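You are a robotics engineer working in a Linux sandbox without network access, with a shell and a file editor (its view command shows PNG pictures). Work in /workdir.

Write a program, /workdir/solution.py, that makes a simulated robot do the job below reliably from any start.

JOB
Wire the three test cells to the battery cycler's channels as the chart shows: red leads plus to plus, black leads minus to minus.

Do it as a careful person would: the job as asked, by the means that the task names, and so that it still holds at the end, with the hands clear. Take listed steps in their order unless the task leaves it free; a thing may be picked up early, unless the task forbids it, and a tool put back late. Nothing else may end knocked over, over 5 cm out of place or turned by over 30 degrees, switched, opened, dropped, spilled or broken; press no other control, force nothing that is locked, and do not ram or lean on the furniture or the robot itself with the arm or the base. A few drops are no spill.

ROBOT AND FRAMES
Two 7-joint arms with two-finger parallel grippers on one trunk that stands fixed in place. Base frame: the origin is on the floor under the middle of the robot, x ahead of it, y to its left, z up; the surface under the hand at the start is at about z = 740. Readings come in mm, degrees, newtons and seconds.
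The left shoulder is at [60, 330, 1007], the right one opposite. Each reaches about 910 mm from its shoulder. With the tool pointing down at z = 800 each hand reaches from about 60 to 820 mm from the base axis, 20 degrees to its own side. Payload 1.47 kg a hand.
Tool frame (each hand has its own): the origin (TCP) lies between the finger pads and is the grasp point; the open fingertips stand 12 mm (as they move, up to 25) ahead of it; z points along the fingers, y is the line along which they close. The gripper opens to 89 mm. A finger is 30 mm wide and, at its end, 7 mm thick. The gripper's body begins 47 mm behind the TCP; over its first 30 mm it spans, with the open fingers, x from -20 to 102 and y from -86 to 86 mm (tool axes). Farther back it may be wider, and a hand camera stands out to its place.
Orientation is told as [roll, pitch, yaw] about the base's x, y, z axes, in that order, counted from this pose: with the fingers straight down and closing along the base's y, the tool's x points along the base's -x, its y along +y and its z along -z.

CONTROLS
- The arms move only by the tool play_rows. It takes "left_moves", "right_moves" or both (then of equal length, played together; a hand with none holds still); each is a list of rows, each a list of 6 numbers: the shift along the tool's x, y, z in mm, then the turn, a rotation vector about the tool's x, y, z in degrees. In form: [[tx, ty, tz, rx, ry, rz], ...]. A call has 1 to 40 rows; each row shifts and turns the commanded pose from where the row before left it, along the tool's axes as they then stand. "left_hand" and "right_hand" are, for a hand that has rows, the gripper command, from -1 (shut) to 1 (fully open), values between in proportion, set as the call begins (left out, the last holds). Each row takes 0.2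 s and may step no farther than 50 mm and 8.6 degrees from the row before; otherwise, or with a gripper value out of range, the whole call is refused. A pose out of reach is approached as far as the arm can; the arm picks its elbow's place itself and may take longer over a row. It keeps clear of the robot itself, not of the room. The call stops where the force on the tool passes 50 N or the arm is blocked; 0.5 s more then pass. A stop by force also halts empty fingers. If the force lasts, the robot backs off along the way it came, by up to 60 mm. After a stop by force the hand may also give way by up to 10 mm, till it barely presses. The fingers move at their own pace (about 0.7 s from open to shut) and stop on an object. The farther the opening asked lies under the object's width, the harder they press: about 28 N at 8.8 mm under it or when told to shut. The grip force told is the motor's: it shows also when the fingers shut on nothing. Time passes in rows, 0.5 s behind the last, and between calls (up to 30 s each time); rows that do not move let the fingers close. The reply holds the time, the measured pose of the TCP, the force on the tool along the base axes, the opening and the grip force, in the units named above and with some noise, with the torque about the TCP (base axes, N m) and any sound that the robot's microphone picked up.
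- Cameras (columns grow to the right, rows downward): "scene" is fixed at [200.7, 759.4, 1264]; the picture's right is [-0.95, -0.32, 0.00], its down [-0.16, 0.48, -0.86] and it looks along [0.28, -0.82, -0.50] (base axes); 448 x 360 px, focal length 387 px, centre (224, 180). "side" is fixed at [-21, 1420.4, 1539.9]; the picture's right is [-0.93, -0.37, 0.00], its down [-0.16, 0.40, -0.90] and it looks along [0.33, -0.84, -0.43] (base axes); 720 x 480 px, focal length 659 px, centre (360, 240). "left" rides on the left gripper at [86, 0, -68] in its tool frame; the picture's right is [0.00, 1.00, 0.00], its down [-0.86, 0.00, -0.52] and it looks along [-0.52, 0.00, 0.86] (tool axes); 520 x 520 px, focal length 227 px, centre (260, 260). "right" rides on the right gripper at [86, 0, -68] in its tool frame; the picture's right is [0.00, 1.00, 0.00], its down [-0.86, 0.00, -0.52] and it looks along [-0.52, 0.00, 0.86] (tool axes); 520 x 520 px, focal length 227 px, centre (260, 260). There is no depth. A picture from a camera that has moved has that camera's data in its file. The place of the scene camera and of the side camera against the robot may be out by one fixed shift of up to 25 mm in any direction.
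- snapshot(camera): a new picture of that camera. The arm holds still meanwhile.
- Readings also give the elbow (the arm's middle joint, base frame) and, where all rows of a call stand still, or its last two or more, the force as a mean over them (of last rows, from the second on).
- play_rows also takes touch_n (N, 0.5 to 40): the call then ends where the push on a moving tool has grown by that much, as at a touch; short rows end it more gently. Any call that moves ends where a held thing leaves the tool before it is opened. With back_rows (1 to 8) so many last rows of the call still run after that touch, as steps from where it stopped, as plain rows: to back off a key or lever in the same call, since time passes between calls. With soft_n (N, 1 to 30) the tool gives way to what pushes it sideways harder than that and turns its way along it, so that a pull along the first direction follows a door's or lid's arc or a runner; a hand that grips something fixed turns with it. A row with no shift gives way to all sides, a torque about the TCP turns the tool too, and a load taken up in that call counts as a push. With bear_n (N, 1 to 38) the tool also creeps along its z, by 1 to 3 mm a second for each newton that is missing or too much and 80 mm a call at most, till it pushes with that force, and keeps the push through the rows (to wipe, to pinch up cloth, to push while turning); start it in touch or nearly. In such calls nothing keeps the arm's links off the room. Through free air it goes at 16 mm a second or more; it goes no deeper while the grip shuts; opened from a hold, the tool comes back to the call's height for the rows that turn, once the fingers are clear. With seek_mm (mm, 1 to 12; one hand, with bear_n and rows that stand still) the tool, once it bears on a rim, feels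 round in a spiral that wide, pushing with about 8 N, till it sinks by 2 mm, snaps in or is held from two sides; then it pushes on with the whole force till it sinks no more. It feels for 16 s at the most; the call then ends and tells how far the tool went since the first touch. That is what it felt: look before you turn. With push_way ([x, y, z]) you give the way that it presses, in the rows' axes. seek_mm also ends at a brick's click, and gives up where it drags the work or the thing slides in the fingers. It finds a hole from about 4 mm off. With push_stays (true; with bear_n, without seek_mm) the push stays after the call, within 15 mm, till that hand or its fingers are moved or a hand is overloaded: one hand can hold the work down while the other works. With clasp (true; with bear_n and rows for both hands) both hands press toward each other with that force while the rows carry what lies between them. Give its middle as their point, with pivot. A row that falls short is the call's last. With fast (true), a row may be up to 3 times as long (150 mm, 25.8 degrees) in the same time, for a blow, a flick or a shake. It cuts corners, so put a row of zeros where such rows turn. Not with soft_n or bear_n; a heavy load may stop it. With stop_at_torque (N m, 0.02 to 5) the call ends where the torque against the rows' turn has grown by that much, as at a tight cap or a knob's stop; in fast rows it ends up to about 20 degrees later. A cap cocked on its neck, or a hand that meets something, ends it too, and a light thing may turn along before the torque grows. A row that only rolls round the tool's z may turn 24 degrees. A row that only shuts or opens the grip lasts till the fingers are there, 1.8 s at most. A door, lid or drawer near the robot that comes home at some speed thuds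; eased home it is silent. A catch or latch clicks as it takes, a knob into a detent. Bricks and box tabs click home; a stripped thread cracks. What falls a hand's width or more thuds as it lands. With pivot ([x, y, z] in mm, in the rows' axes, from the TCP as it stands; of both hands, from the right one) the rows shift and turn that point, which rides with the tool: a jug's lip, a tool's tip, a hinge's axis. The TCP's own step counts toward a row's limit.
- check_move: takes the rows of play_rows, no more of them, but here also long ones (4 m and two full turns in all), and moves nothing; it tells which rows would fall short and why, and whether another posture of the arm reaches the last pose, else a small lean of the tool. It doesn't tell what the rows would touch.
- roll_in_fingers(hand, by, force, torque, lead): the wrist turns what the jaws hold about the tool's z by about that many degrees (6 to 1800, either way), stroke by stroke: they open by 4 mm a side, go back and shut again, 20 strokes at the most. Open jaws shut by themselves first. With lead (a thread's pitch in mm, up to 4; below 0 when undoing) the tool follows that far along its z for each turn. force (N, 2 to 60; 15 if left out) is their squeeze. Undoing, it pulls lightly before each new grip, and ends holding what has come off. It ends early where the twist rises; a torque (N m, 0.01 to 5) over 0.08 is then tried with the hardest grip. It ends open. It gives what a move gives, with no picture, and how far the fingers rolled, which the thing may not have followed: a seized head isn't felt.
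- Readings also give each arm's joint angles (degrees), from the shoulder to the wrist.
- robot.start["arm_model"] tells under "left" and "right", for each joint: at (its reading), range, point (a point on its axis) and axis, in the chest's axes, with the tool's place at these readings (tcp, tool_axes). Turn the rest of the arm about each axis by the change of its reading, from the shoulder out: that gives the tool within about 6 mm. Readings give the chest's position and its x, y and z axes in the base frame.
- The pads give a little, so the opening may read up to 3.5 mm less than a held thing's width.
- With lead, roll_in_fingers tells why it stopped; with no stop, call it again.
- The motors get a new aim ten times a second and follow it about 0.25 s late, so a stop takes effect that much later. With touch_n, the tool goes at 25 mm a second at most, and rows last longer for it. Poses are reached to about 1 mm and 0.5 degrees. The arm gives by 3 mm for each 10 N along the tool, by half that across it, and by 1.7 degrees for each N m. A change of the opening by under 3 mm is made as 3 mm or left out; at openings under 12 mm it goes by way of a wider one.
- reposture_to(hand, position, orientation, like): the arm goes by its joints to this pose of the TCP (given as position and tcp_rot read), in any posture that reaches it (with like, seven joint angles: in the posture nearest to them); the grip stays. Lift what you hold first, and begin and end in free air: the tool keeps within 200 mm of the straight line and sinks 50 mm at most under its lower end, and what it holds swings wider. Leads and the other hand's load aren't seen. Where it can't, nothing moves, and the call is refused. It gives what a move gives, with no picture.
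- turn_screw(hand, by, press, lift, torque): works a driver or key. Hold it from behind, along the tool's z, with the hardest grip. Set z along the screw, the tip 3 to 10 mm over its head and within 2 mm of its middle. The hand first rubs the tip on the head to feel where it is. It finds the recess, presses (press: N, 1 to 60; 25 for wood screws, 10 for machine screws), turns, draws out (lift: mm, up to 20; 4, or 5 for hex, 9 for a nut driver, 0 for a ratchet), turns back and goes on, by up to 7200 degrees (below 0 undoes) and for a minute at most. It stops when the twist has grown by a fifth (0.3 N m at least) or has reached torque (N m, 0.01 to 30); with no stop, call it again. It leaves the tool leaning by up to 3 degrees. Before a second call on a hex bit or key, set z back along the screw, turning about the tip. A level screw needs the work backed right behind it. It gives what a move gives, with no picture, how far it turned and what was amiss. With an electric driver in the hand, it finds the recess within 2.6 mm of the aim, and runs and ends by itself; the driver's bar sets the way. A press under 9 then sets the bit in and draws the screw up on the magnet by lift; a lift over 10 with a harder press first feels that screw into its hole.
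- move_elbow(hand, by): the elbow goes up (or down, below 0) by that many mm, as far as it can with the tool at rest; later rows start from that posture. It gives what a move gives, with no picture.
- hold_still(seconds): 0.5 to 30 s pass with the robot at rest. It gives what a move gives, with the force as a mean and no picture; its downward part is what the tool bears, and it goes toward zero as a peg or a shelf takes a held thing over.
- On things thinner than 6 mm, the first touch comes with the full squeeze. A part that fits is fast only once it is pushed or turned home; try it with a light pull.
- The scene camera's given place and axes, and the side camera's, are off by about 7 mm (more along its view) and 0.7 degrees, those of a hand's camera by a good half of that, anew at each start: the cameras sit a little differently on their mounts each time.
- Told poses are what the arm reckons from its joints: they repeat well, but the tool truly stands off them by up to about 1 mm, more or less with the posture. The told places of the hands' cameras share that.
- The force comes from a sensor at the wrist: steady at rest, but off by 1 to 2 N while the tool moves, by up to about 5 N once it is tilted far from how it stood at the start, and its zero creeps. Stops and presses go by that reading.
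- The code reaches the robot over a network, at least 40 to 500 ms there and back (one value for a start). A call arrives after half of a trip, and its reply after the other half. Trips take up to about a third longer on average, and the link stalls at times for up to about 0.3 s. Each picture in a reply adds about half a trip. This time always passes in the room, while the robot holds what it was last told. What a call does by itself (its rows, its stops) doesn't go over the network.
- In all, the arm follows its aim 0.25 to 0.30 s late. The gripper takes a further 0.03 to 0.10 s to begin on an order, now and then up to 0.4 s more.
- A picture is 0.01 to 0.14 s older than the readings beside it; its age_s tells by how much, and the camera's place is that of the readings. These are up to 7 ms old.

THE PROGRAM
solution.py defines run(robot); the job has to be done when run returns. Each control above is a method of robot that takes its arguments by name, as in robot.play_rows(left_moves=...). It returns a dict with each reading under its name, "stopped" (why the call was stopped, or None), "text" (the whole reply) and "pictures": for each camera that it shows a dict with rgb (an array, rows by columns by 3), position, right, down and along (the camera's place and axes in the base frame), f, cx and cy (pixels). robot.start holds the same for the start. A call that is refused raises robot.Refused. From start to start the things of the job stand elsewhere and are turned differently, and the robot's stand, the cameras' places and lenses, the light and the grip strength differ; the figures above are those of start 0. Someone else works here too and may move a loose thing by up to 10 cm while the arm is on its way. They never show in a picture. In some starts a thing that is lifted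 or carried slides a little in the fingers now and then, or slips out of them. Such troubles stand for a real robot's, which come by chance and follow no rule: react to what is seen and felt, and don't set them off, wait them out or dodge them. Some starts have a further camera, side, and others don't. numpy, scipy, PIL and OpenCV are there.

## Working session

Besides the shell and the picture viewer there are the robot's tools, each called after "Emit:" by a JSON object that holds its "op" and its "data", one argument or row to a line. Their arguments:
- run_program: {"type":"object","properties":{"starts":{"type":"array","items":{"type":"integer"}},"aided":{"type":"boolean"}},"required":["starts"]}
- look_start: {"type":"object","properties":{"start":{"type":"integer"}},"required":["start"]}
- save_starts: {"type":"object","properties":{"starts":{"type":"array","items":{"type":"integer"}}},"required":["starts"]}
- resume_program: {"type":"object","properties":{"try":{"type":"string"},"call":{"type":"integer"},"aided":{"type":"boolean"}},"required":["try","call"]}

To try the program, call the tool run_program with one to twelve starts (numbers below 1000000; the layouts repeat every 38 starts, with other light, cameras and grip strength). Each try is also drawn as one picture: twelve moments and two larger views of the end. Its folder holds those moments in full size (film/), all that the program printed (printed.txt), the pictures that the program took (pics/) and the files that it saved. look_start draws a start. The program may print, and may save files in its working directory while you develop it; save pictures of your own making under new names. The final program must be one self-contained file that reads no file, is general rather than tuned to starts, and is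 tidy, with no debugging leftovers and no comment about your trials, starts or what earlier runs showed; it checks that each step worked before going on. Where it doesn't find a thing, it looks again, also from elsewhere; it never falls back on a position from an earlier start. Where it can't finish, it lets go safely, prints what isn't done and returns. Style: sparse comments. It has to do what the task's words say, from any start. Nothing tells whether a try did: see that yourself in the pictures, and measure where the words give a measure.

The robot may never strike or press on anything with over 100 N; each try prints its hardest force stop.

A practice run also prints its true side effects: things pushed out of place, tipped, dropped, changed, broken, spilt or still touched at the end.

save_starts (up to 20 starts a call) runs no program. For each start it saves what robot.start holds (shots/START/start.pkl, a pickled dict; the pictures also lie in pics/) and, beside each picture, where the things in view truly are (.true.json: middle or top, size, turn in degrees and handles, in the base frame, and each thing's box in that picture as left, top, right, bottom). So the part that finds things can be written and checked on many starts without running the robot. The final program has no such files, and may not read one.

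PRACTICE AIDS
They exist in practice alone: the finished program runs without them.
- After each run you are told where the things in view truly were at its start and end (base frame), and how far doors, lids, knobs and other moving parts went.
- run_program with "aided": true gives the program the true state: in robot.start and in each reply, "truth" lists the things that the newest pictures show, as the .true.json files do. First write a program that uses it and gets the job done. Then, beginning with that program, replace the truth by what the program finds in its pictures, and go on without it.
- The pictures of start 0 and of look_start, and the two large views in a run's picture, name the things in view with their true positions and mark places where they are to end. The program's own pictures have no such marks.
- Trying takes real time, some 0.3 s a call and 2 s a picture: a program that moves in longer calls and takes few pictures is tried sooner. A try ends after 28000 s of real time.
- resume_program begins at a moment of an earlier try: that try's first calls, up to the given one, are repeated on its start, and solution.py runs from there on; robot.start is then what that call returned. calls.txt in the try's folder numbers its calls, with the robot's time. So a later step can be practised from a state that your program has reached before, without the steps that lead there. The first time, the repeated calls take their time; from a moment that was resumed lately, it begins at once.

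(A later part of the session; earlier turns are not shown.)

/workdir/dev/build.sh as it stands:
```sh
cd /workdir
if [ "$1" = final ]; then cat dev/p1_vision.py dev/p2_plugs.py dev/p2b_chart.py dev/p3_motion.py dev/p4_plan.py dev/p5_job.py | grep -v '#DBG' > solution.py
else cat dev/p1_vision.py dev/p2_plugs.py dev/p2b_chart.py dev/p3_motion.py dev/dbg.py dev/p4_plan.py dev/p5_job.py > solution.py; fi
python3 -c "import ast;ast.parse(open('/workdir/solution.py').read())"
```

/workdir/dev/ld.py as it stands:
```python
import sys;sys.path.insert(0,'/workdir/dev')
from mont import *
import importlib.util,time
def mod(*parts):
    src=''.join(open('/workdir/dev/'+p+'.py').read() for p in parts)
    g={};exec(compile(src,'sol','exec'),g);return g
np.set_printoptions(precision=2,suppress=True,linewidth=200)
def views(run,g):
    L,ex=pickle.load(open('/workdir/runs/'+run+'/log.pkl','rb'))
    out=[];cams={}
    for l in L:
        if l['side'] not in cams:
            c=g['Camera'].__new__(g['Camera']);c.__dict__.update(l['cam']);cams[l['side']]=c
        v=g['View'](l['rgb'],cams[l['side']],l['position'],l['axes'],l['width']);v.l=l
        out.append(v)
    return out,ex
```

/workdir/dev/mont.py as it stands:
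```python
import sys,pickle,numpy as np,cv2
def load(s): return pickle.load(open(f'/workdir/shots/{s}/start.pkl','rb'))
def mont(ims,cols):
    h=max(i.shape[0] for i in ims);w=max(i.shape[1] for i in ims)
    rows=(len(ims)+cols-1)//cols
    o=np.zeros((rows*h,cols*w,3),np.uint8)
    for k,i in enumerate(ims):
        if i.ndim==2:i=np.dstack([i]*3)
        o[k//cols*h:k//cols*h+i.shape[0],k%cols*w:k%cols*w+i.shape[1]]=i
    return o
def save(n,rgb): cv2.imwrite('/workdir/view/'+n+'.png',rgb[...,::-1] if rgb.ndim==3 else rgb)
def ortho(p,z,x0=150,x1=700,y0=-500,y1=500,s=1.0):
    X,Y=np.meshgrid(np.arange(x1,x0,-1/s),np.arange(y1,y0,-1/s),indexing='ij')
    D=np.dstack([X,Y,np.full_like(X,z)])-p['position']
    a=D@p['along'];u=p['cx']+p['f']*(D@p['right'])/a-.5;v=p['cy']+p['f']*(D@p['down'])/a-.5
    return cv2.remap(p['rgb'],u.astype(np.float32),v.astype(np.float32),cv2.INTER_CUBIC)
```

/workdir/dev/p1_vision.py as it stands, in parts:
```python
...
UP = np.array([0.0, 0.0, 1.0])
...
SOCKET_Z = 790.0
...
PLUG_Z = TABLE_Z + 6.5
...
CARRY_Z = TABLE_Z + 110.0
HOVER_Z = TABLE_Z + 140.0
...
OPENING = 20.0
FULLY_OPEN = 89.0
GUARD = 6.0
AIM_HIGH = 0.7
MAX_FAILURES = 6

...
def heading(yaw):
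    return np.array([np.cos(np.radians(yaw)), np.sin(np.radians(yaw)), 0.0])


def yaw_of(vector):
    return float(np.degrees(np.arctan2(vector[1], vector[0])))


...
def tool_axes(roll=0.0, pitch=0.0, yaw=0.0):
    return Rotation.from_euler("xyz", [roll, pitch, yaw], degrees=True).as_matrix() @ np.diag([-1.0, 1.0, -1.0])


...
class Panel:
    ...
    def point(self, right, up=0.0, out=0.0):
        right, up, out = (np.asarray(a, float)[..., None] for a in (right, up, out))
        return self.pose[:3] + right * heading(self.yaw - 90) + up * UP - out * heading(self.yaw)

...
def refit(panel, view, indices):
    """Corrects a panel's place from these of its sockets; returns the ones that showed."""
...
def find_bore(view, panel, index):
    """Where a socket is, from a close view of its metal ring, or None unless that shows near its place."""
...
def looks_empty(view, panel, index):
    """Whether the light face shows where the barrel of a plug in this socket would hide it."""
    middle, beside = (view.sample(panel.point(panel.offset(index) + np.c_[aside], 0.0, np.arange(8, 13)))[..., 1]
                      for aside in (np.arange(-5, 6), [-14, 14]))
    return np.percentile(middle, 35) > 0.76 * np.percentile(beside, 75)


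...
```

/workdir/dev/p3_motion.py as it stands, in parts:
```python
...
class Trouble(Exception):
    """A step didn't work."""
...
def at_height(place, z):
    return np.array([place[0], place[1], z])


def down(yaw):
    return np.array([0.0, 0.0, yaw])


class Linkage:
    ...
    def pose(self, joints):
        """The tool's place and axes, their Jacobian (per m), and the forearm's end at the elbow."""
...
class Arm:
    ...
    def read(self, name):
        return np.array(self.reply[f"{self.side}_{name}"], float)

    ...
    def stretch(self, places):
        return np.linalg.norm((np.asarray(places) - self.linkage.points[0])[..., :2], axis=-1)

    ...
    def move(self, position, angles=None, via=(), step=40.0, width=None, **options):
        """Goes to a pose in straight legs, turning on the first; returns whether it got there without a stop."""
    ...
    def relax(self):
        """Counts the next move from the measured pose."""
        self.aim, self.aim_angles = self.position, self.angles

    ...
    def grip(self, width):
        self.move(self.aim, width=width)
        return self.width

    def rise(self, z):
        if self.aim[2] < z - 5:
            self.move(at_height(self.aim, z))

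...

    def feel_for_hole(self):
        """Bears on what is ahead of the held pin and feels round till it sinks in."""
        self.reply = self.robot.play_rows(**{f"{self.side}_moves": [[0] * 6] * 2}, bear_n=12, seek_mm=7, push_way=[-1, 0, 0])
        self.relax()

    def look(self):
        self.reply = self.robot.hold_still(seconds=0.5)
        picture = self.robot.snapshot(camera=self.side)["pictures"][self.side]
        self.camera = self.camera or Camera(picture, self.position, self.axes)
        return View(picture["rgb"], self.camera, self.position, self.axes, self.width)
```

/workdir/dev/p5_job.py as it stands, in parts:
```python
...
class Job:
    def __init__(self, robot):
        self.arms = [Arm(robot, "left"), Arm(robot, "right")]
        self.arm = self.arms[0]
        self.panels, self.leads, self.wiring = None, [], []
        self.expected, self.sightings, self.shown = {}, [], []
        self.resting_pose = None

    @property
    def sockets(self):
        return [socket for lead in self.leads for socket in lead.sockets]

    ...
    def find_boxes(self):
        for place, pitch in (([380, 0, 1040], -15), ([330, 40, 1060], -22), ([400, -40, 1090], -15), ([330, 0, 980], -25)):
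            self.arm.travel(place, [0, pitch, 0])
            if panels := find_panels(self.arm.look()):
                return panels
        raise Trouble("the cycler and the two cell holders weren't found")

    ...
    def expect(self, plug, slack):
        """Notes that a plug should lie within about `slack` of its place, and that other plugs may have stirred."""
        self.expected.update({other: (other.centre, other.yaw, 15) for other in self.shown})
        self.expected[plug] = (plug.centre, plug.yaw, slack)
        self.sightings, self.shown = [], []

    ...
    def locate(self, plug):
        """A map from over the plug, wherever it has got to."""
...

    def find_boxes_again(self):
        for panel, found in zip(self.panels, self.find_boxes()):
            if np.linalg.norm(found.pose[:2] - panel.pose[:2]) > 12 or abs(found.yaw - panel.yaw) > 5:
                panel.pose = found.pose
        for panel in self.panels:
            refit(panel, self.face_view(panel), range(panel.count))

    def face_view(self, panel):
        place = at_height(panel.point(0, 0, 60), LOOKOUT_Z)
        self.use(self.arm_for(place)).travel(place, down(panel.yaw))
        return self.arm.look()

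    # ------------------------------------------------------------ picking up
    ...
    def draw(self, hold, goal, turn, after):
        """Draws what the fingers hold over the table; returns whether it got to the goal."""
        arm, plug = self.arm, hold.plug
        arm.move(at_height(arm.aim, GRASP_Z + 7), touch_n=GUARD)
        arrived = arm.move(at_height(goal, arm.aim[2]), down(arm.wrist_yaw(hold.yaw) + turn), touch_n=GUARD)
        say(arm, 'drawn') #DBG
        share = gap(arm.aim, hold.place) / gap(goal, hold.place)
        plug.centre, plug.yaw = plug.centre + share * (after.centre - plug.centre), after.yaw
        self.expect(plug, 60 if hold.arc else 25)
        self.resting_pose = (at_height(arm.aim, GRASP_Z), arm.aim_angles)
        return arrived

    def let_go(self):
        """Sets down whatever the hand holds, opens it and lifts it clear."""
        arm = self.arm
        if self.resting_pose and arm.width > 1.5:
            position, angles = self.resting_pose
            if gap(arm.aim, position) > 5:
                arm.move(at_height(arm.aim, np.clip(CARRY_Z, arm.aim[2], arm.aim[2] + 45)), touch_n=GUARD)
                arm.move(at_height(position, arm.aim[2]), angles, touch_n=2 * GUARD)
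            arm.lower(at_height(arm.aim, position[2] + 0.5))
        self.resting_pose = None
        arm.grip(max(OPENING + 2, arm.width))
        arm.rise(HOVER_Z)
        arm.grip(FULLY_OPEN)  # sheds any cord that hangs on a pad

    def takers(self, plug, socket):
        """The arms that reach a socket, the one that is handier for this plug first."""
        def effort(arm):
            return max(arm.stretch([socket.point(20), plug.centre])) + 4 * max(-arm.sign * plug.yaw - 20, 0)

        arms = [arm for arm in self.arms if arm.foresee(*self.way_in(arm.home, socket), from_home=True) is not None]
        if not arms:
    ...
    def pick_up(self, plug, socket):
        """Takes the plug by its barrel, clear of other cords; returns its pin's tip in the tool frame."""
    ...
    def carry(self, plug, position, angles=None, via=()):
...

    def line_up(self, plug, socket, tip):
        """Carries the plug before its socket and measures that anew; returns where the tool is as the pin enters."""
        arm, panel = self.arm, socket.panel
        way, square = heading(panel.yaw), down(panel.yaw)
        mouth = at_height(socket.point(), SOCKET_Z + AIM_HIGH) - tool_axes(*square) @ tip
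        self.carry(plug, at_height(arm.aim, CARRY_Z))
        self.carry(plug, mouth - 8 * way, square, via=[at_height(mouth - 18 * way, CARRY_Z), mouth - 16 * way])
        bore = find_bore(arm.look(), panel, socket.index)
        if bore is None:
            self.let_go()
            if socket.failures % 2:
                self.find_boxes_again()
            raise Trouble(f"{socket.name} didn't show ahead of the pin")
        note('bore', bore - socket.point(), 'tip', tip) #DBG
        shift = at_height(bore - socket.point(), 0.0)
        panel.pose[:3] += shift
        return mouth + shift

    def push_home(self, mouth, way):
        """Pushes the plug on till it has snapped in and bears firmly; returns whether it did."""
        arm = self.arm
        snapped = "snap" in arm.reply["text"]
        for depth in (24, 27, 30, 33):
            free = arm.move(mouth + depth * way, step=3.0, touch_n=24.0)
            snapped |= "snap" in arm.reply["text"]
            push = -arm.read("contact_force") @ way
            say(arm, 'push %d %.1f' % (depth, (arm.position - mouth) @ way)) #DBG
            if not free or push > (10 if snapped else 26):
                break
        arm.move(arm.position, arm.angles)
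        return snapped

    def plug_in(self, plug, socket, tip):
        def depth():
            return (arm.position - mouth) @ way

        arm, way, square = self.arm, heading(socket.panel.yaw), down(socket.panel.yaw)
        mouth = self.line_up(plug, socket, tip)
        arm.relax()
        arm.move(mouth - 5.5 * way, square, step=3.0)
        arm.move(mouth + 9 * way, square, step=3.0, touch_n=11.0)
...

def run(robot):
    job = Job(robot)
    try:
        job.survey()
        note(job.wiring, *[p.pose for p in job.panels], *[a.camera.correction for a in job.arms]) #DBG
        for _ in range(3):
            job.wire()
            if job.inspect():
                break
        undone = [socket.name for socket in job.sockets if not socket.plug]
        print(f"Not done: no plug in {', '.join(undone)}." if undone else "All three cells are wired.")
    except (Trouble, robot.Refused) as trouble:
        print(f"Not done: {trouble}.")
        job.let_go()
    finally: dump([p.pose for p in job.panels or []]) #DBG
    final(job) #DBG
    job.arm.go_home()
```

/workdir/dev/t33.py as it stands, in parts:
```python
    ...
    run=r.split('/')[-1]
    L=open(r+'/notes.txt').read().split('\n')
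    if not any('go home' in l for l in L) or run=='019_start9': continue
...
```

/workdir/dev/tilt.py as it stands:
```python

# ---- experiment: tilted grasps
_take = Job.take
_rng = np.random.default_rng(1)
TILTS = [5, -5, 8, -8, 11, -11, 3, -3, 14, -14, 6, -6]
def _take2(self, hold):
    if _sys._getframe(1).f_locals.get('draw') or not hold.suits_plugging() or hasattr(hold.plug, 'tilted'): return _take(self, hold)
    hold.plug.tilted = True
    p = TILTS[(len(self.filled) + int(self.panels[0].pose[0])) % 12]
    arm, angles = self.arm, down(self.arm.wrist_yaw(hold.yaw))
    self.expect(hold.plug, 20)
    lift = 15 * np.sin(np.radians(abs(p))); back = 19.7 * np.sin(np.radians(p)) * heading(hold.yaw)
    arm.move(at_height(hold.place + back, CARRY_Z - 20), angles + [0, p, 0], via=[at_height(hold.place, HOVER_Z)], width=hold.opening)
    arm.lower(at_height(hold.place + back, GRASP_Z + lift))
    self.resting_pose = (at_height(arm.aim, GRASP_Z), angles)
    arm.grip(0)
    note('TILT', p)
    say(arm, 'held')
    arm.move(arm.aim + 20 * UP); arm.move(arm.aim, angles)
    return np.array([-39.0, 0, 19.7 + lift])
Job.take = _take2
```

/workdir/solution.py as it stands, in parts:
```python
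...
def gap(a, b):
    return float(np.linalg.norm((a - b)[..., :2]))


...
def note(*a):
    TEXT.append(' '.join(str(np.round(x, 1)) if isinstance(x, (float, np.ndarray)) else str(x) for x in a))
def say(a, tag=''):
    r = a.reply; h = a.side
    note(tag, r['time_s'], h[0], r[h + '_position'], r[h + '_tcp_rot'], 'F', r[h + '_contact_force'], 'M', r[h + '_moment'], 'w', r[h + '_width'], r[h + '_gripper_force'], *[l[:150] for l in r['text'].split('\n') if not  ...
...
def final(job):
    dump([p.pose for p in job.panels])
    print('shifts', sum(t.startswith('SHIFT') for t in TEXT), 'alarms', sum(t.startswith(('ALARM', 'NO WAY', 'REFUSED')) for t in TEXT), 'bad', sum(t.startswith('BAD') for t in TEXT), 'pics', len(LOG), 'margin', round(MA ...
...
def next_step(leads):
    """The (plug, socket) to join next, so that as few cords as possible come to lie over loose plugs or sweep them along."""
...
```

```bash
cd /workdir && cat > dev/t34.py <<'E'
from ld import *
import re
for run in sys.argv[1:]:
  L,ex=pickle.load(open('/workdir/runs/'+run+'/log.pkl','rb'))
  N=open('/workdir/runs/'+run+'/notes.txt').read().split('\n')
  at={int(l.split()[1]):k for k,l in enumerate(N) if l.startswith('[pic')}
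  known=[];print('#####',run);shown=0
  for i,l in enumerate(L):
    T=[x for x in l['truth'] or [] if 'banana' in x['name'] and x['centre'][2]==790 and np.linalg.norm(np.array(x['centre'])-l['position'])>30]
    moved=[]
    for x in T:
        c=np.array(x['centre'][:2],float); K=[k for k in known if k[0]==x['name']]
        d=[np.linalg.norm(k[1]-c) for k in K]
        if d and min(d)<36:
            k=K[int(np.argmin(d))]
            if min(d)>3: moved.append((k[1].tolist(),c.tolist(),k[2]))
            k[1]=c;k[2]=i
        else: known.append([x['name'],c,i])
    if moved and shown<5:
        shown+=1
        print('pic',i,moved[:2]); j=max(m[2] for m in moved)
        for m in N[at[max(j,i-3)]:at[i]][-9:]: print('     ',re.sub(r' M \[[^]]*\]|stopped in row|the force on the tool changed.*','',m)[:170])
E
python3 dev/t34.py 020_start9 020_start40 020_start46
```

```text
##### 020_start9
pic 57 [([546.0, 232.0], [549.0, 230.0], 56)]
      [pic 56 left line_up t=562]
      bore [ 1.  -0.1 -0. ] tip [-38.7   0.   20.2]
      in 6.1 564.9 l [524.5, 195.7, 811.1] [0.1, 0.0, -2.3] F [-8.9, 1.0, 3.4] w 12.9 27.3
      push 24 15.8 566.7 l [534.2, 194.4, 809.0] [0.2, 0.7, -2.5] F [-18.6, 1.8, 3.8] w 12.9 27.8
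      push 27 18.9 567.6 l [537.2, 193.2, 808.8] [0.1, 0.7, -2.4] F [-16.1, -0.2, 0.5] w 12.9 27.7
      push 30 22.0 568.6 l [540.3, 193.2, 808.6] [0.1, 0.7, -2.5] F [-16.4, 0.1, 1.9] w 12.9 27.7 heard: snap
pic 109 [([549.0, 90.0], [549.0, 100.0], 108), ([548.0, 192.0], [529.0, 163.0], 108)]
      [pic 108 left hover t=1106]
      SHIFT black [501.7 271.  746.5] 58.9 hold [489.3 250.4 746.5] 238.9 20.0 0.0 62.4 goal [349.3 250.4 746.5] -46.9 129.0 after [372.8 255.4 746.5]
      down 1118.5 l [489.8, 250.4, 767.9] [0.1, -0.1, -121.1] F [0.1, -0.4, 2.8] w 20.1 0.0
      held 1119.7 l [488.9, 250.2, 766.5] [0.1, -0.1, -121.0] F [-0.1, -0.7, 2.0] w 12.9 28.0
      drawn 1124.0 l [437.6, 250.6, 774.4] [0.3, 0.2, -141.0] F [3.0, -0.1, 0.5] w 12.9 28.1  4 (left hand): 
      home 1138.5 l [539.9, 400.1, 960.3] [-0.1, 0.3, 39.8] F [0.2, -1.1, -0.1] w 88.8 0.1
pic 111 [([519.0, 200.0], [506.0, 216.0], 110), ([529.0, 163.0], [512.0, 179.0], 110)]
      [pic 110 left hover t=1146]
      SHIFT black [443.5 237.4 746.5] 70.5 hold [435.5 214.8 746.5] 110.5 45.2 0.0 0.0 goal [409.6 311.4 746.5] -98.5 68.7 after [433.1 316.4 746.5]
      down 1155.2 l [435.7, 215.0, 765.7] [-0.3, -0.2, 110.7] F [0.4, -1.1, -0.1] w 45.6 0.0
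      held 1156.6 l [435.5, 214.8, 766.1] [0.2, -0.2, 110.6] F [0.2, -0.8, -0.2] w 8.1 28.1
      drawn 1162.0 l [417.4, 289.6, 774.5] [-0.3, -0.2, 30.3] F [1.5, -3.2, -0.1] w 8.1 28.6  13 (left hand): 
      home 1171.7 l [540.5, 400.3, 960.0] [0.1, 0.3, 39.9] F [-0.1, -0.5, 0.0] w 88.8 0.1
pic 115 [([549.0, 100.0], [550.0, 103.0], 114), ([550.0, 62.0], [549.0, 65.0], 114)]
      [pic 114 left hover t=1221]
      SHIFT black [429.7 246.  746.5] 53.6 hold [415.5 226.7 746.5] 53.6 20.0 0.0 0.0 goal [395.7 246.5 746.5] -41.6 40.4 after [419.1 251.5 746.5]
      down 1229.2 l [415.3, 226.8, 766.0] [0.1, 0.2, 53.5] F [0.3, -0.5, -0.5] w 20.1 0.0
      held 1230.3 l [415.3, 226.7, 766.0] [0.1, 0.2, 53.4] F [0.4, -0.5, -0.4] w 12.9 27.8
      drawn 1233.3 l [395.5, 246.4, 772.9] [-0.2, 0.0, 12.0] F [0.4, -0.8, -0.4] w 12.9 27.5
##### 020_start40
pic 62 [([594.0, 384.0], [601.0, 381.0], 61)]
      push 24 24.2 613.5 l [588.8, 343.7, 811.1] [-0.6, 1.9, -5.0] F [3.9, -3.8, -7.2] w 12.9 28.5
      push 27 24.3 614.5 l [588.9, 343.8, 811.2] [-0.5, 2.2, -5.1] F [-4.9, -3.3, -3.0] w 12.9 27.6
      push 30 24.4 615.7 l [589.0, 343.7, 811.3] [-0.4, 2.5, -5.2] F [-12.3, -2.1, 0.2] w 12.9 27.7
      push 33 24.6 617.0 l [589.2, 343.7, 811.5] [-0.3, 2.9, -5.2] F [-19.4, -1.1, 3.0] w 12.9 28.3
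      regrip 24.4 620.5 l [589.0, 343.5, 811.4] [-0.3, 2.8, -5.0] F [-0.4, -0.6, 0.1] w 13.3 27.6
      push 24 24.4 621.7 l [589.0, 343.7, 811.5] [-0.5, 3.0, -5.2] F [4.4, -4.0, -6.4] w 13.3 27.5
      push 27 24.7 622.7 l [589.3, 343.9, 811.6] [-0.6, 3.4, -5.2] F [-4.6, -4.1, -3.1] w 12.9 28.1
      push 30 24.8 624.0 l [589.4, 343.9, 811.8] [-0.5, 3.7, -5.2] F [-12.2, -2.5, -0.2] w 12.9 27.9
      push 33 25.0 625.2 l [589.6, 343.9, 811.9] [-0.4, 4.0, -5.2] F [-20.0, -0.9, 4.7] w 12.9 27.4
pic 138 [([602.0, 239.0], [599.0, 264.0], 137), ([602.0, 201.0], [594.0, 227.0], 137)]
      [pic 137 left hover t=1662]
      SHIFT black [549.1 112.9 746.5] -61.7 hold [547.2 116.4 746.5] -61.7 20.0 0.0 26.1 goal [494.  102.2 746.5] 49.7 51.7 after [498.  101.4 746.5]
      down 1670.0 l [547.2, 116.4, 767.0] [0.2, 0.0, -61.6] F [-0.2, -0.4, -0.2] w 19.5 0.1
      held 1671.2 l [547.1, 116.5, 766.5] [0.2, 0.0, -61.6] F [-0.4, 0.1, 0.1] w 12.9 27.6
      drawn 1675.6 l [499.1, 104.1, 774.6] [0.4, -0.2, -13.4] F [3.4, -0.5, 0.0] w 12.9 28.4  7 (left hand): 
      home 1687.7 l [539.9, 399.2, 959.6] [0.0, 0.1, 39.9] F [0.1, -0.4, -0.1] w 88.5 0.0
##### 020_start46
pic 61 [([595.0, 277.0], [598.0, 274.0], 60)]
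      [pic 60 left line_up t=724]
      bore [ 0.3 -0.2  0. ] tip [-38.8   0.   20.1]
      in 7.0 727.1 l [578.1, 237.6, 811.3] [0.0, 0.2, 3.9] F [-5.6, 2.1, 1.6] w 12.8 28.0
      push 24 15.9 729.2 l [587.0, 237.1, 810.0] [0.1, 1.0, 3.8] F [-19.6, 2.5, 4.4] w 12.8 28.2
      push 27 19.1 730.2 l [590.3, 236.5, 809.6] [0.0, 1.0, 3.8] F [-17.7, 0.6, 2.2] w 12.8 27.6
      push 30 23.7 731.3 l [594.9, 236.3, 809.2] [0.2, 0.8, 4.1] F [-13.2, -0.7, 1.0] w 12.8 28.0 heard: snap
pic 104 [([598.0, 274.0], [584.0, 263.0], 103), ([602.0, 236.0], [591.0, 225.0], 103)]
      [pic 103 left hover t=1140]
      SHIFT black [561.5 310.5 746.5] 13.2 hold [557.6 309.6 746.5] 13.2 20.0 0.0 8.1 goal [461.  335.5 746.5] -1.2 57.1 after [464.9 336.3 746.5]
      down 1148.2 l [558.2, 309.9, 766.4] [-0.1, 0.0, 13.4] F [0.2, 0.4, -0.1] w 19.5 0.1
      held 1149.4 l [558.2, 310.0, 766.5] [-0.1, 0.0, 13.4] F [0.5, 0.5, -0.2] w 12.8 28.0
      drawn 1153.6 l [517.0, 319.6, 774.2] [0.0, 0.0, 12.9] F [1.4, -0.8, -0.4] w 12.8 27.5  2 (left hand): 
pic 107 [([584.0, 263.0], [570.0, 237.0], 106), ([591.0, 225.0], [583.0, 202.0], 106)]
      [pic 106 left hover t=1171]
      SHIFT black [507.5 291.3 746.5] 8.1 hold [513.4 292.1 746.5] 8.1 20.0 0.0 0.0 goal [438.4 292.1 746.5] 0.0 53.9 after [432.5 291.3 746.5]
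      down 1179.9 l [513.5, 292.7, 765.9] [0.2, -0.2, 8.0] F [0.0, 0.6, -0.2] w 19.5 0.0
      held 1181.2 l [513.5, 292.6, 766.0] [0.2, -0.3, 8.0] F [0.1, 0.3, -0.3] w 12.8 27.1
      drawn 1185.3 l [475.9, 291.3, 774.2] [0.0, -0.6, 8.1] F [2.8, -1.4, -0.2] w 12.8 27.8  2 (left hand): 
pic 120 [([570.0, 237.0], [545.0, 220.0], 119), ([583.0, 202.0], [564.0, 187.0], 119)]
      [pic 119 left hover t=1260]
      SHIFT black [501.8 266.8 746.5] -1.6 hold [497.8 266.9 746.5] -1.6 20.0 0.0 0.0 goal [401.2 241.  746.5] 0.0 70.6 after [405.2 240.9 746.5]
      down 1269.3 l [498.0, 266.6, 766.7] [0.0, -0.3, -1.6] F [0.0, 0.2, 1.8] w 20.5 0.0
      held 1270.6 l [497.9, 266.6, 766.4] [0.1, -0.3, -1.6] F [0.2, 0.7, 0.4] w 12.8 28.3
      drawn 1276.0 l [428.1, 247.7, 773.9] [0.1, -0.3, -1.6] F [3.9, 0.4, 0.0] w 12.8 28.2  3 (left hand): 
pic 122 [([545.0, 220.0], [512.0, 229.0], 121), ([614.0, 144.0], [615.0, 156.0], 121)]
      [pic 121 left hover t=1296]
      SHIFT black [413.3 231.2 746.5] 33.5 hold [418.3 234.5 746.5] 33.5 20.0 0.0 0.0 goal [380.8 299.5 746.5] -21.5 50.4 after [375.  298.2 746.5]
      down 1305.5 l [419.0, 234.4, 767.4] [-0.3, -0.1, 33.4] F [0.3, 0.5, 0.0] w 19.5 0.1
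      held 1306.8 l [419.0, 234.5, 767.4] [-0.3, -0.1, 33.4] F [0.2, 0.6, 0.0] w 12.8 28.1
      drawn 1310.4 l [407.8, 256.4, 775.4] [-0.3, -0.3, 25.5] F [3.6, -1.6, 0.0] w 12.8 27.3  2 (left hand): 
```

```bash
cd /workdir && awk '/-> CH 4 \+/{f=1} f' runs/020_start9/notes.txt | sed -E 's/ M \[[^]]*\]//; s/stopped in row ([0-9]+) \([a-z ]+\): /STOP /; s/the force on the tool changed.*/touch/' | grep -v "^home\|^down" | cut -c1-170 | head -60; python3 - <<'E'
import pickle
print(pickle.load(open('/workdir/runs/020_start9/log.pkl','rb'))[1])
print(pickle.load(open('/workdir/runs/020_start46/log.pkl','rb'))[1])
print(pickle.load(open('/workdir/runs/020_start40/log.pkl','rb'))[1])
E
```

```text
===== red [ 429.  -193.8  746.5] -> CH 4 + 1312.3
[pic 118 right hover t=1319]
at red [ 428.7 -194.4  746.5] 15.4 blocked 0.0 0.0
TILT -11
held 1327.3 r [421.1, -196.4, 768.3] [0.1, -11.1, 15.3] F [-0.5, -0.3, 0.3] w 12.9 28.1
[pic 119 right line_up t=1341]
TROUBLE CH 4 + didn't show ahead of the pin
===== red [ 428.7 -194.4  746.5] -> CH 4 + 1361.2
[pic 120 right hover t=1364]
at red [ 430.6 -196.4  746.5] -6.4 blocked 0.0 0.0
held 1372.6 r [427.2, -195.5, 766.5] [-0.2, -0.4, -6.4] F [-0.4, -0.4, 0.2] w 12.9 28.5
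carry stop 1384.0 r [523.4, -137.9, 810.1] [-0.1, -0.2, 3.1] F [-1.2, -0.3, 0.2] w 12.9 27.4 STOP touch
TROUBLE a red lead caught on something
===== red [ 430.6 -196.4  746.5] -> CH 4 + 1401.2
[pic 121 right hover t=1407]
[pic 122 right hover t=1411]
SHIFT red [ 434.2 -198.8  746.5] -25.3 hold [ 430.6 -197.1  746.5] -25.3 20.0 0.0 0.0 goal [ 454.8 -183.1  746.5] 13.3 13.0 after [ 458.7 -183.9  746.5]
held 1420.0 r [430.4, -196.1, 765.9] [-0.1, -0.1, -25.3] F [-0.2, -0.5, -0.1] w 12.9 27.9
drawn 1423.0 r [454.2, -182.7, 772.8] [0.0, -0.2, -12.2] F [-0.4, -0.3, 0.0] w 12.9 27.4
[pic 123 right hover t=1432]
at red [ 459.3 -183.8  746.5] -13.4 blocked 0.0 0.0
held 1440.3 r [456.2, -183.1, 766.4] [0.0, -0.2, -13.5] F [-0.4, -0.3, 0.2] w 12.9 28.0
carry stop 1451.2 r [524.2, -140.3, 810.5] [0.2, -0.1, 2.9] F [-1.0, 0.1, -0.1] w 12.9 27.7 STOP touch
TROUBLE a red lead caught on something
===== red [ 425.6 -241.3  746.5] -> cell D + 1467.0
[pic 124 right hover t=1470]
at red [ 431.1 -249.4  746.5] -39.5 blocked 0.0 0.0
TILT -11
held 1477.9 r [425.8, -244.9, 770.9] [0.0, -11.2, -39.5] F [-0.4, -0.2, 0.4] w 12.9 28.1
[pic 125 right line_up t=1494]
bore [ 0.4 -0.   0. ] tip [-39.    0.   22.6]
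in 5.0 1497.2 r [564.1, -357.5, 812.6] [-0.1, 0.6, 1.1] F [-10.0, -1.5, 3.1] w 12.9 28.4
seek 24.2 1509.9 r [583.2, -353.0, 811.9] [-0.2, 0.0, 1.0] F [-1.4, -0.2, 0.4] w 12.9 27.8 the right tool went since the first touch: [19.4, 4.6, -0.6] STOP it sank and b
push 24 24.2 1510.9 r [583.2, -353.0, 811.9] [-0.2, -0.1, 1.0] F [-0.8, -0.1, 0.0] w 12.9 28.1
push 27 24.3 1512.0 r [583.3, -353.0, 811.9] [-0.3, 0.1, 1.0] F [-9.4, -0.7, 3.2] w 12.9 27.3
push 30 24.3 1513.2 r [583.3, -353.0, 811.9] [-0.3, 0.2, 1.0] F [-17.7, -2.2, 6.3] w 12.9 27.8
push 33 24.3 1514.3 r [583.3, -353.0, 811.9] [-0.3, 0.3, 1.0] F [-26.4, -2.6, 9.5] w 12.9 28.4
regrip 24.3 1517.6 r [583.3, -353.0, 811.9] [-0.3, 0.3, 1.0] F [-0.5, -0.2, 0.0] w 0.0 23.2
push 24 24.2 1518.6 r [583.2, -352.9, 811.9] [-0.3, 0.3, 1.0] F [-0.3, -0.2, 0.0] w 0.0 22.3
push 27 24.3 1519.7 r [583.3, -352.9, 811.9] [-0.4, 0.5, 1.0] F [-9.4, -0.7, 3.4] w 0.0 22.0
push 30 24.3 1520.9 r [583.3, -352.9, 812.0] [-0.4, 0.6, 1.1] F [-18.1, -1.4, 6.3] w 0.0 22.2
push 33 24.3 1522.0 r [583.3, -352.9, 812.0] [-0.5, 0.8, 1.0] F [-25.9, -3.1, 9.4] w 0.0 22.0
regrip 24.3 1525.3 r [583.3, -352.9, 812.1] [-0.5, 0.7, 1.0] F [-0.3, -0.3, 0.1] w 0.0 22.7
push 24 24.3 1526.2 r [583.3, -352.9, 812.1] [-0.5, 0.7, 1.0] F [-0.3, -0.3, 0.1] w 0.0 22.6
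push 27 24.3 1527.4 r [583.3, -352.9, 812.1] [-0.5, 0.9, 1.1] F [-9.2, -1.0, 3.1] w 0.0 22.4
push 30 24.3 1528.5 r [583.3, -352.9, 812.1] [-0.5, 1.0, 1.1] F [-17.8, -1.4, 6.2] w 0.0 22.1
push 33 24.3 1529.7 r [583.3, -352.9, 812.1] [-0.6, 1.1, 1.0] F [-27.1, -3.7, 11.5] w 0.0 21.7
[pic 126 right plug_in t=1534]
TROUBLE a plug didn't go home in cell D +
===== red [ 431.1 -249.4  746.5] -> cell D + 1538.8
[pic 127 right hover t=1542]
moved red [ 460.5 -185.4  746.5] [ 482.1 -177.1  746.5] 57.2 97.1
[pic 128 right hover t=1545]
[pic 129 right hover t=1548]
[pic 130 right hover t=1551]
[pic 131 right hover t=1555]
[pic 132 right search t=1558]
[pic 133 right search t=1561]
moved red [ 431.1 -249.4  746.5] [ 565.2 -350.9  746.5] 1.2 84.5
[pic 134 right hover t=1565]
[array([515.43893221, 236.86384376, 790.        ,   8.34657956]), array([ 5.60217901e+02, -3.03157948e+01,  7.90000000e+02, -3.03180775e-01]), array([ 598.23645675, -338.21340209,  789.6631865 ,    0.80721605])]
[array([608.44575052, 294.12415905, 789.49132693,   3.8148404 ]), array([630.03554775,  10.93237244, 789.78928741,   1.59278261]), array([ 628.99874361, -281.97063745,  789.17024909,    5.25191755])]
[array([615.88552495, 399.7741363 , 789.98314278,  -5.25077279]), array([ 6.21187722e+02,  1.05747567e+02,  7.89954841e+02, -9.26644522e-02]), array([ 624.6171535 , -168.83303099,  789.70690655,   -9.34380272])]
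```

View /workdir/runs/020_start9/film.png

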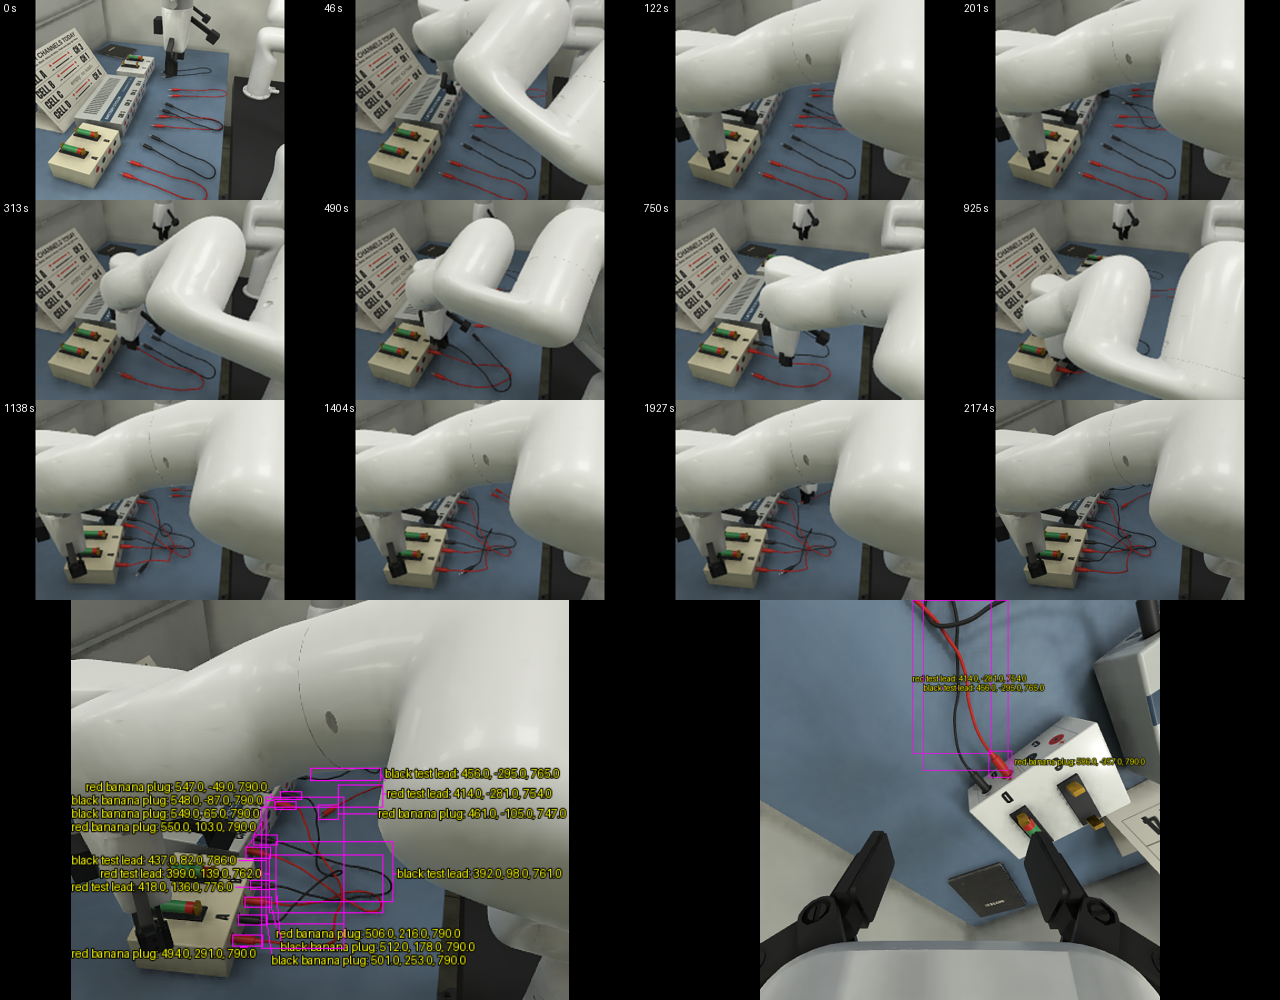

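```bash
cd /workdir/dev && python3 - <<'E'
s=open('p3_motion.py').read()
s=s.replace(s[s.index("    def feel_for_hole(self):"):s.index("    def look(self):")],"")
open('p3_motion.py','w').write(s)

s=open('p5_job.py').read()
old=s[s.index("    def line_up(self"):s.index("def run(robot):")]
new='''    def line_up(self, plug, socket, tip):
        """Carries the plug before its socket and measures that anew; returns where the tool is as the pin enters."""
        arm, panel = self.arm, socket.panel
        way, square = heading(panel.yaw), down(panel.yaw)
        mouth = at_height(socket.point(), SOCKET_Z + AIM_HIGH) - tool_axes(*square) @ tip
        self.carry(plug, at_height(arm.aim, CARRY_Z))
        self.carry(plug, mouth - 8 * way, square, via=[at_height(mouth - 18 * way, CARRY_Z), mouth - 16 * way])
        bore = find_bore(arm.look(), panel, socket.index)
        if bore is None:
            raise Trouble(f"{socket.name} didn't show ahead of the pin")
        note('bore', bore - socket.point(), 'tip', tip) #DBG
        shift = at_height(bore - socket.point(), 0.0)
        panel.pose[:3] += shift
        arm.relax()
        return mouth + shift

    def push_home(self, mouth, way):
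        """Pushes the plug on till it has snapped in and bears firmly; returns whether it did."""
        arm = self.arm
        snapped = "snap" in arm.reply["text"]
        for depth in (24, 27, 30, 33):
            free = arm.move(mouth + depth * way, step=3.0, touch_n=24.0)
            snapped |= "snap" in arm.reply["text"]
            push = -arm.read("contact_force") @ way
            say(arm, 'push %d %.1f' % (depth, (arm.position - mouth) @ way)) #DBG
            if not free or push > (10 if snapped else 26):
                break
        arm.move(arm.position, arm.angles)
        return snapped

    def plug_in(self, plug, socket, tip):
        arm, yaw = self.arm, socket.panel.yaw
        middle, way = self.line_up(plug, socket, tip), heading(yaw)
        # A first miss is mostly a plug that has slid in the fingers, which needs a new grip rather than a new aim.
        for left, up in ((0, 0), (0, 1.5), (0, -1.8), (1.5, 0), (-1.5, 0))[:5 if socket.failures > 1 else 1]:
            mouth = middle + left * heading(yaw + 90) + up * UP
            arm.move(mouth - 5.5 * way, down(yaw), step=3.0)
            arm.move(mouth + 9 * way, step=3.0, touch_n=11.0)
            say(arm, 'in %.1f' % ((arm.position - mouth) @ way)) #DBG
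            if entered := (arm.position - mouth) @ way > 4.5:
                break
        if not (entered and self.push_home(mouth, way)):
            arm.move(mouth - 14 * way, step=3.0)
            arm.look() #DBG
            raise Trouble(f"a plug didn't go home in {socket.name}")
        self.resting_pose, socket.plug = None, plug
        self.let_go()

    def wire(self):
        while step := next_step(self.leads):
            plug, socket = step
            while not socket.plug:
                note('=====', plug.colour, plug.centre, '->', socket.name, self.arm.reply['time_s']) #DBG
                try:
                    self.plug_in(plug, socket, self.pick_up(plug, socket))
                except Trouble as trouble:
                    print(f"Trouble with {socket.name}: {trouble}.")
                    note('TROUBLE', trouble) #DBG
                    self.let_go()
                    self.find_boxes_again()
                    socket.failures += 3 if isinstance(trouble, Lost) else 1
                    if isinstance(trouble, Lost) or socket.failures % 3 == 0:
                        break
            for other_end in plug.lead.loose if socket.plug else ():
                self.expect(other_end, 40)
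                with contextlib.suppress(Lost):
                    self.locate(other_end)

    def emptied(self):
        """The sockets that were filled, but look empty."""
        panels = sorted(self.panels, key=lambda panel: self.arm.stretch(panel.pose[:3]))
        views = {panel: self.face_view(panel) for panel in panels}
        return [socket for socket in self.filled if looks_empty(views[socket.panel], socket.panel, socket.index)]

    def inspect(self):
        """Looks at every socket again; returns whether all that were filled still are."""
        if emptied := self.emptied():
            self.find_boxes_again()
            emptied = self.emptied()
        for socket in emptied:
            print(f"The plug has come out of {socket.name}.")
            socket.plug.centre = at_height(socket.point(60), PLUG_Z)
            self.expect(socket.plug, 80)
            socket.plug = None
        return not emptied


'''
s=s.replace(old,new)
old=s[s.index("    def find_boxes_again(self):"):s.index("    def face_view(self")]
new='''    def find_boxes_again(self):
        with contextlib.suppress(Trouble):
            for panel, found in zip(self.panels, self.find_boxes()):
                note('AGAIN', found.pose - panel.pose) #DBG
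                if gap(found.pose, panel.pose) > 12 or abs(found.yaw - panel.yaw) > 5:
                    panel.pose = found.pose
        for panel in self.panels:
            before = panel.pose.copy() #DBG
            refit(panel, self.face_view(panel), range(panel.count))
            note('REFIT', panel.pose - before) #DBG

'''
s=s.replace(old,new)
s=s.replace("""        say(arm, 'drawn') #DBG
        share = gap(arm.aim, hold.place) / gap(goal, hold.place)
""","""        say(arm, 'drawn') #DBG
        if not arrived:
            slack = min(gap(arm.aim, hold.place), 25.0)
            arm.move(arm.aim + slack * heading(yaw_of(hold.place - arm.aim)), touch_n=GUARD)
        share = gap(arm.aim, hold.place) / gap(goal, hold.place)
""")
s=s.replace("""        self.resting_pose = None
        arm.grip(max(OPENING + 2, arm.width))
        arm.rise(HOVER_Z)
        arm.grip(FULLY_OPEN)  # sheds any cord that hangs on a pad
""","""        arm.grip(max(OPENING + 2, arm.width))
        if self.resting_pose:
            arm.move(at_height(arm.aim, HOVER_Z), touch_n=GUARD)
            say(arm, 'risen') #DBG
        else:
            arm.rise(HOVER_Z)
        self.resting_pose = None
        arm.grip(FULLY_OPEN)  # sheds any cord that hangs on a pad
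        arm.rise(HOVER_Z)
""")
s=s.replace("""    final(job) #DBG
""","""    job.find_boxes_again() #DBG
    final(job) #DBG
""")
open('p5_job.py','w').write(s)
E
sed -i 's/^MAX_FAILURES = 6/MAX_FAILURES = 9/' p1_vision.py
cat > slip.py <<'E'

# ---- experiment: slips and tilts
_carry = Job.carry
def _carry2(self, plug, position, angles=None, via=()):
    k = len(self.filled) + int(self.panels[0].pose[0])
    if len(via) and k % 3 == 0 and not hasattr(plug, 'slipped'):
        plug.slipped = True
        arm = self.arm; share = [0.1, 0.5, 0.8, 1.0][(k // 3) % 4]
        if angles is not None:
            arm.move(arm.aim + share * (via[0] - arm.aim), arm.aim_angles + share * (angles - arm.aim_angles), touch_n=GUARD)
        arm.grip(20); arm.grip(0)
        note('SLIP', share, arm.position)
        return _carry(self, plug, arm.aim)
    return _carry(self, plug, position, angles, via)
Job.carry = _carry2
E
sh build.sh; sed 's/if _sys._getframe(1).f_locals.get/if (len(self.filled) + int(self.panels[0].pose[0])) % 3 != 1 or _sys._getframe(1).f_locals.get/' tilt.py >> ../solution.py; cat slip.py >> ../solution.py
```

```text
(no output)
```

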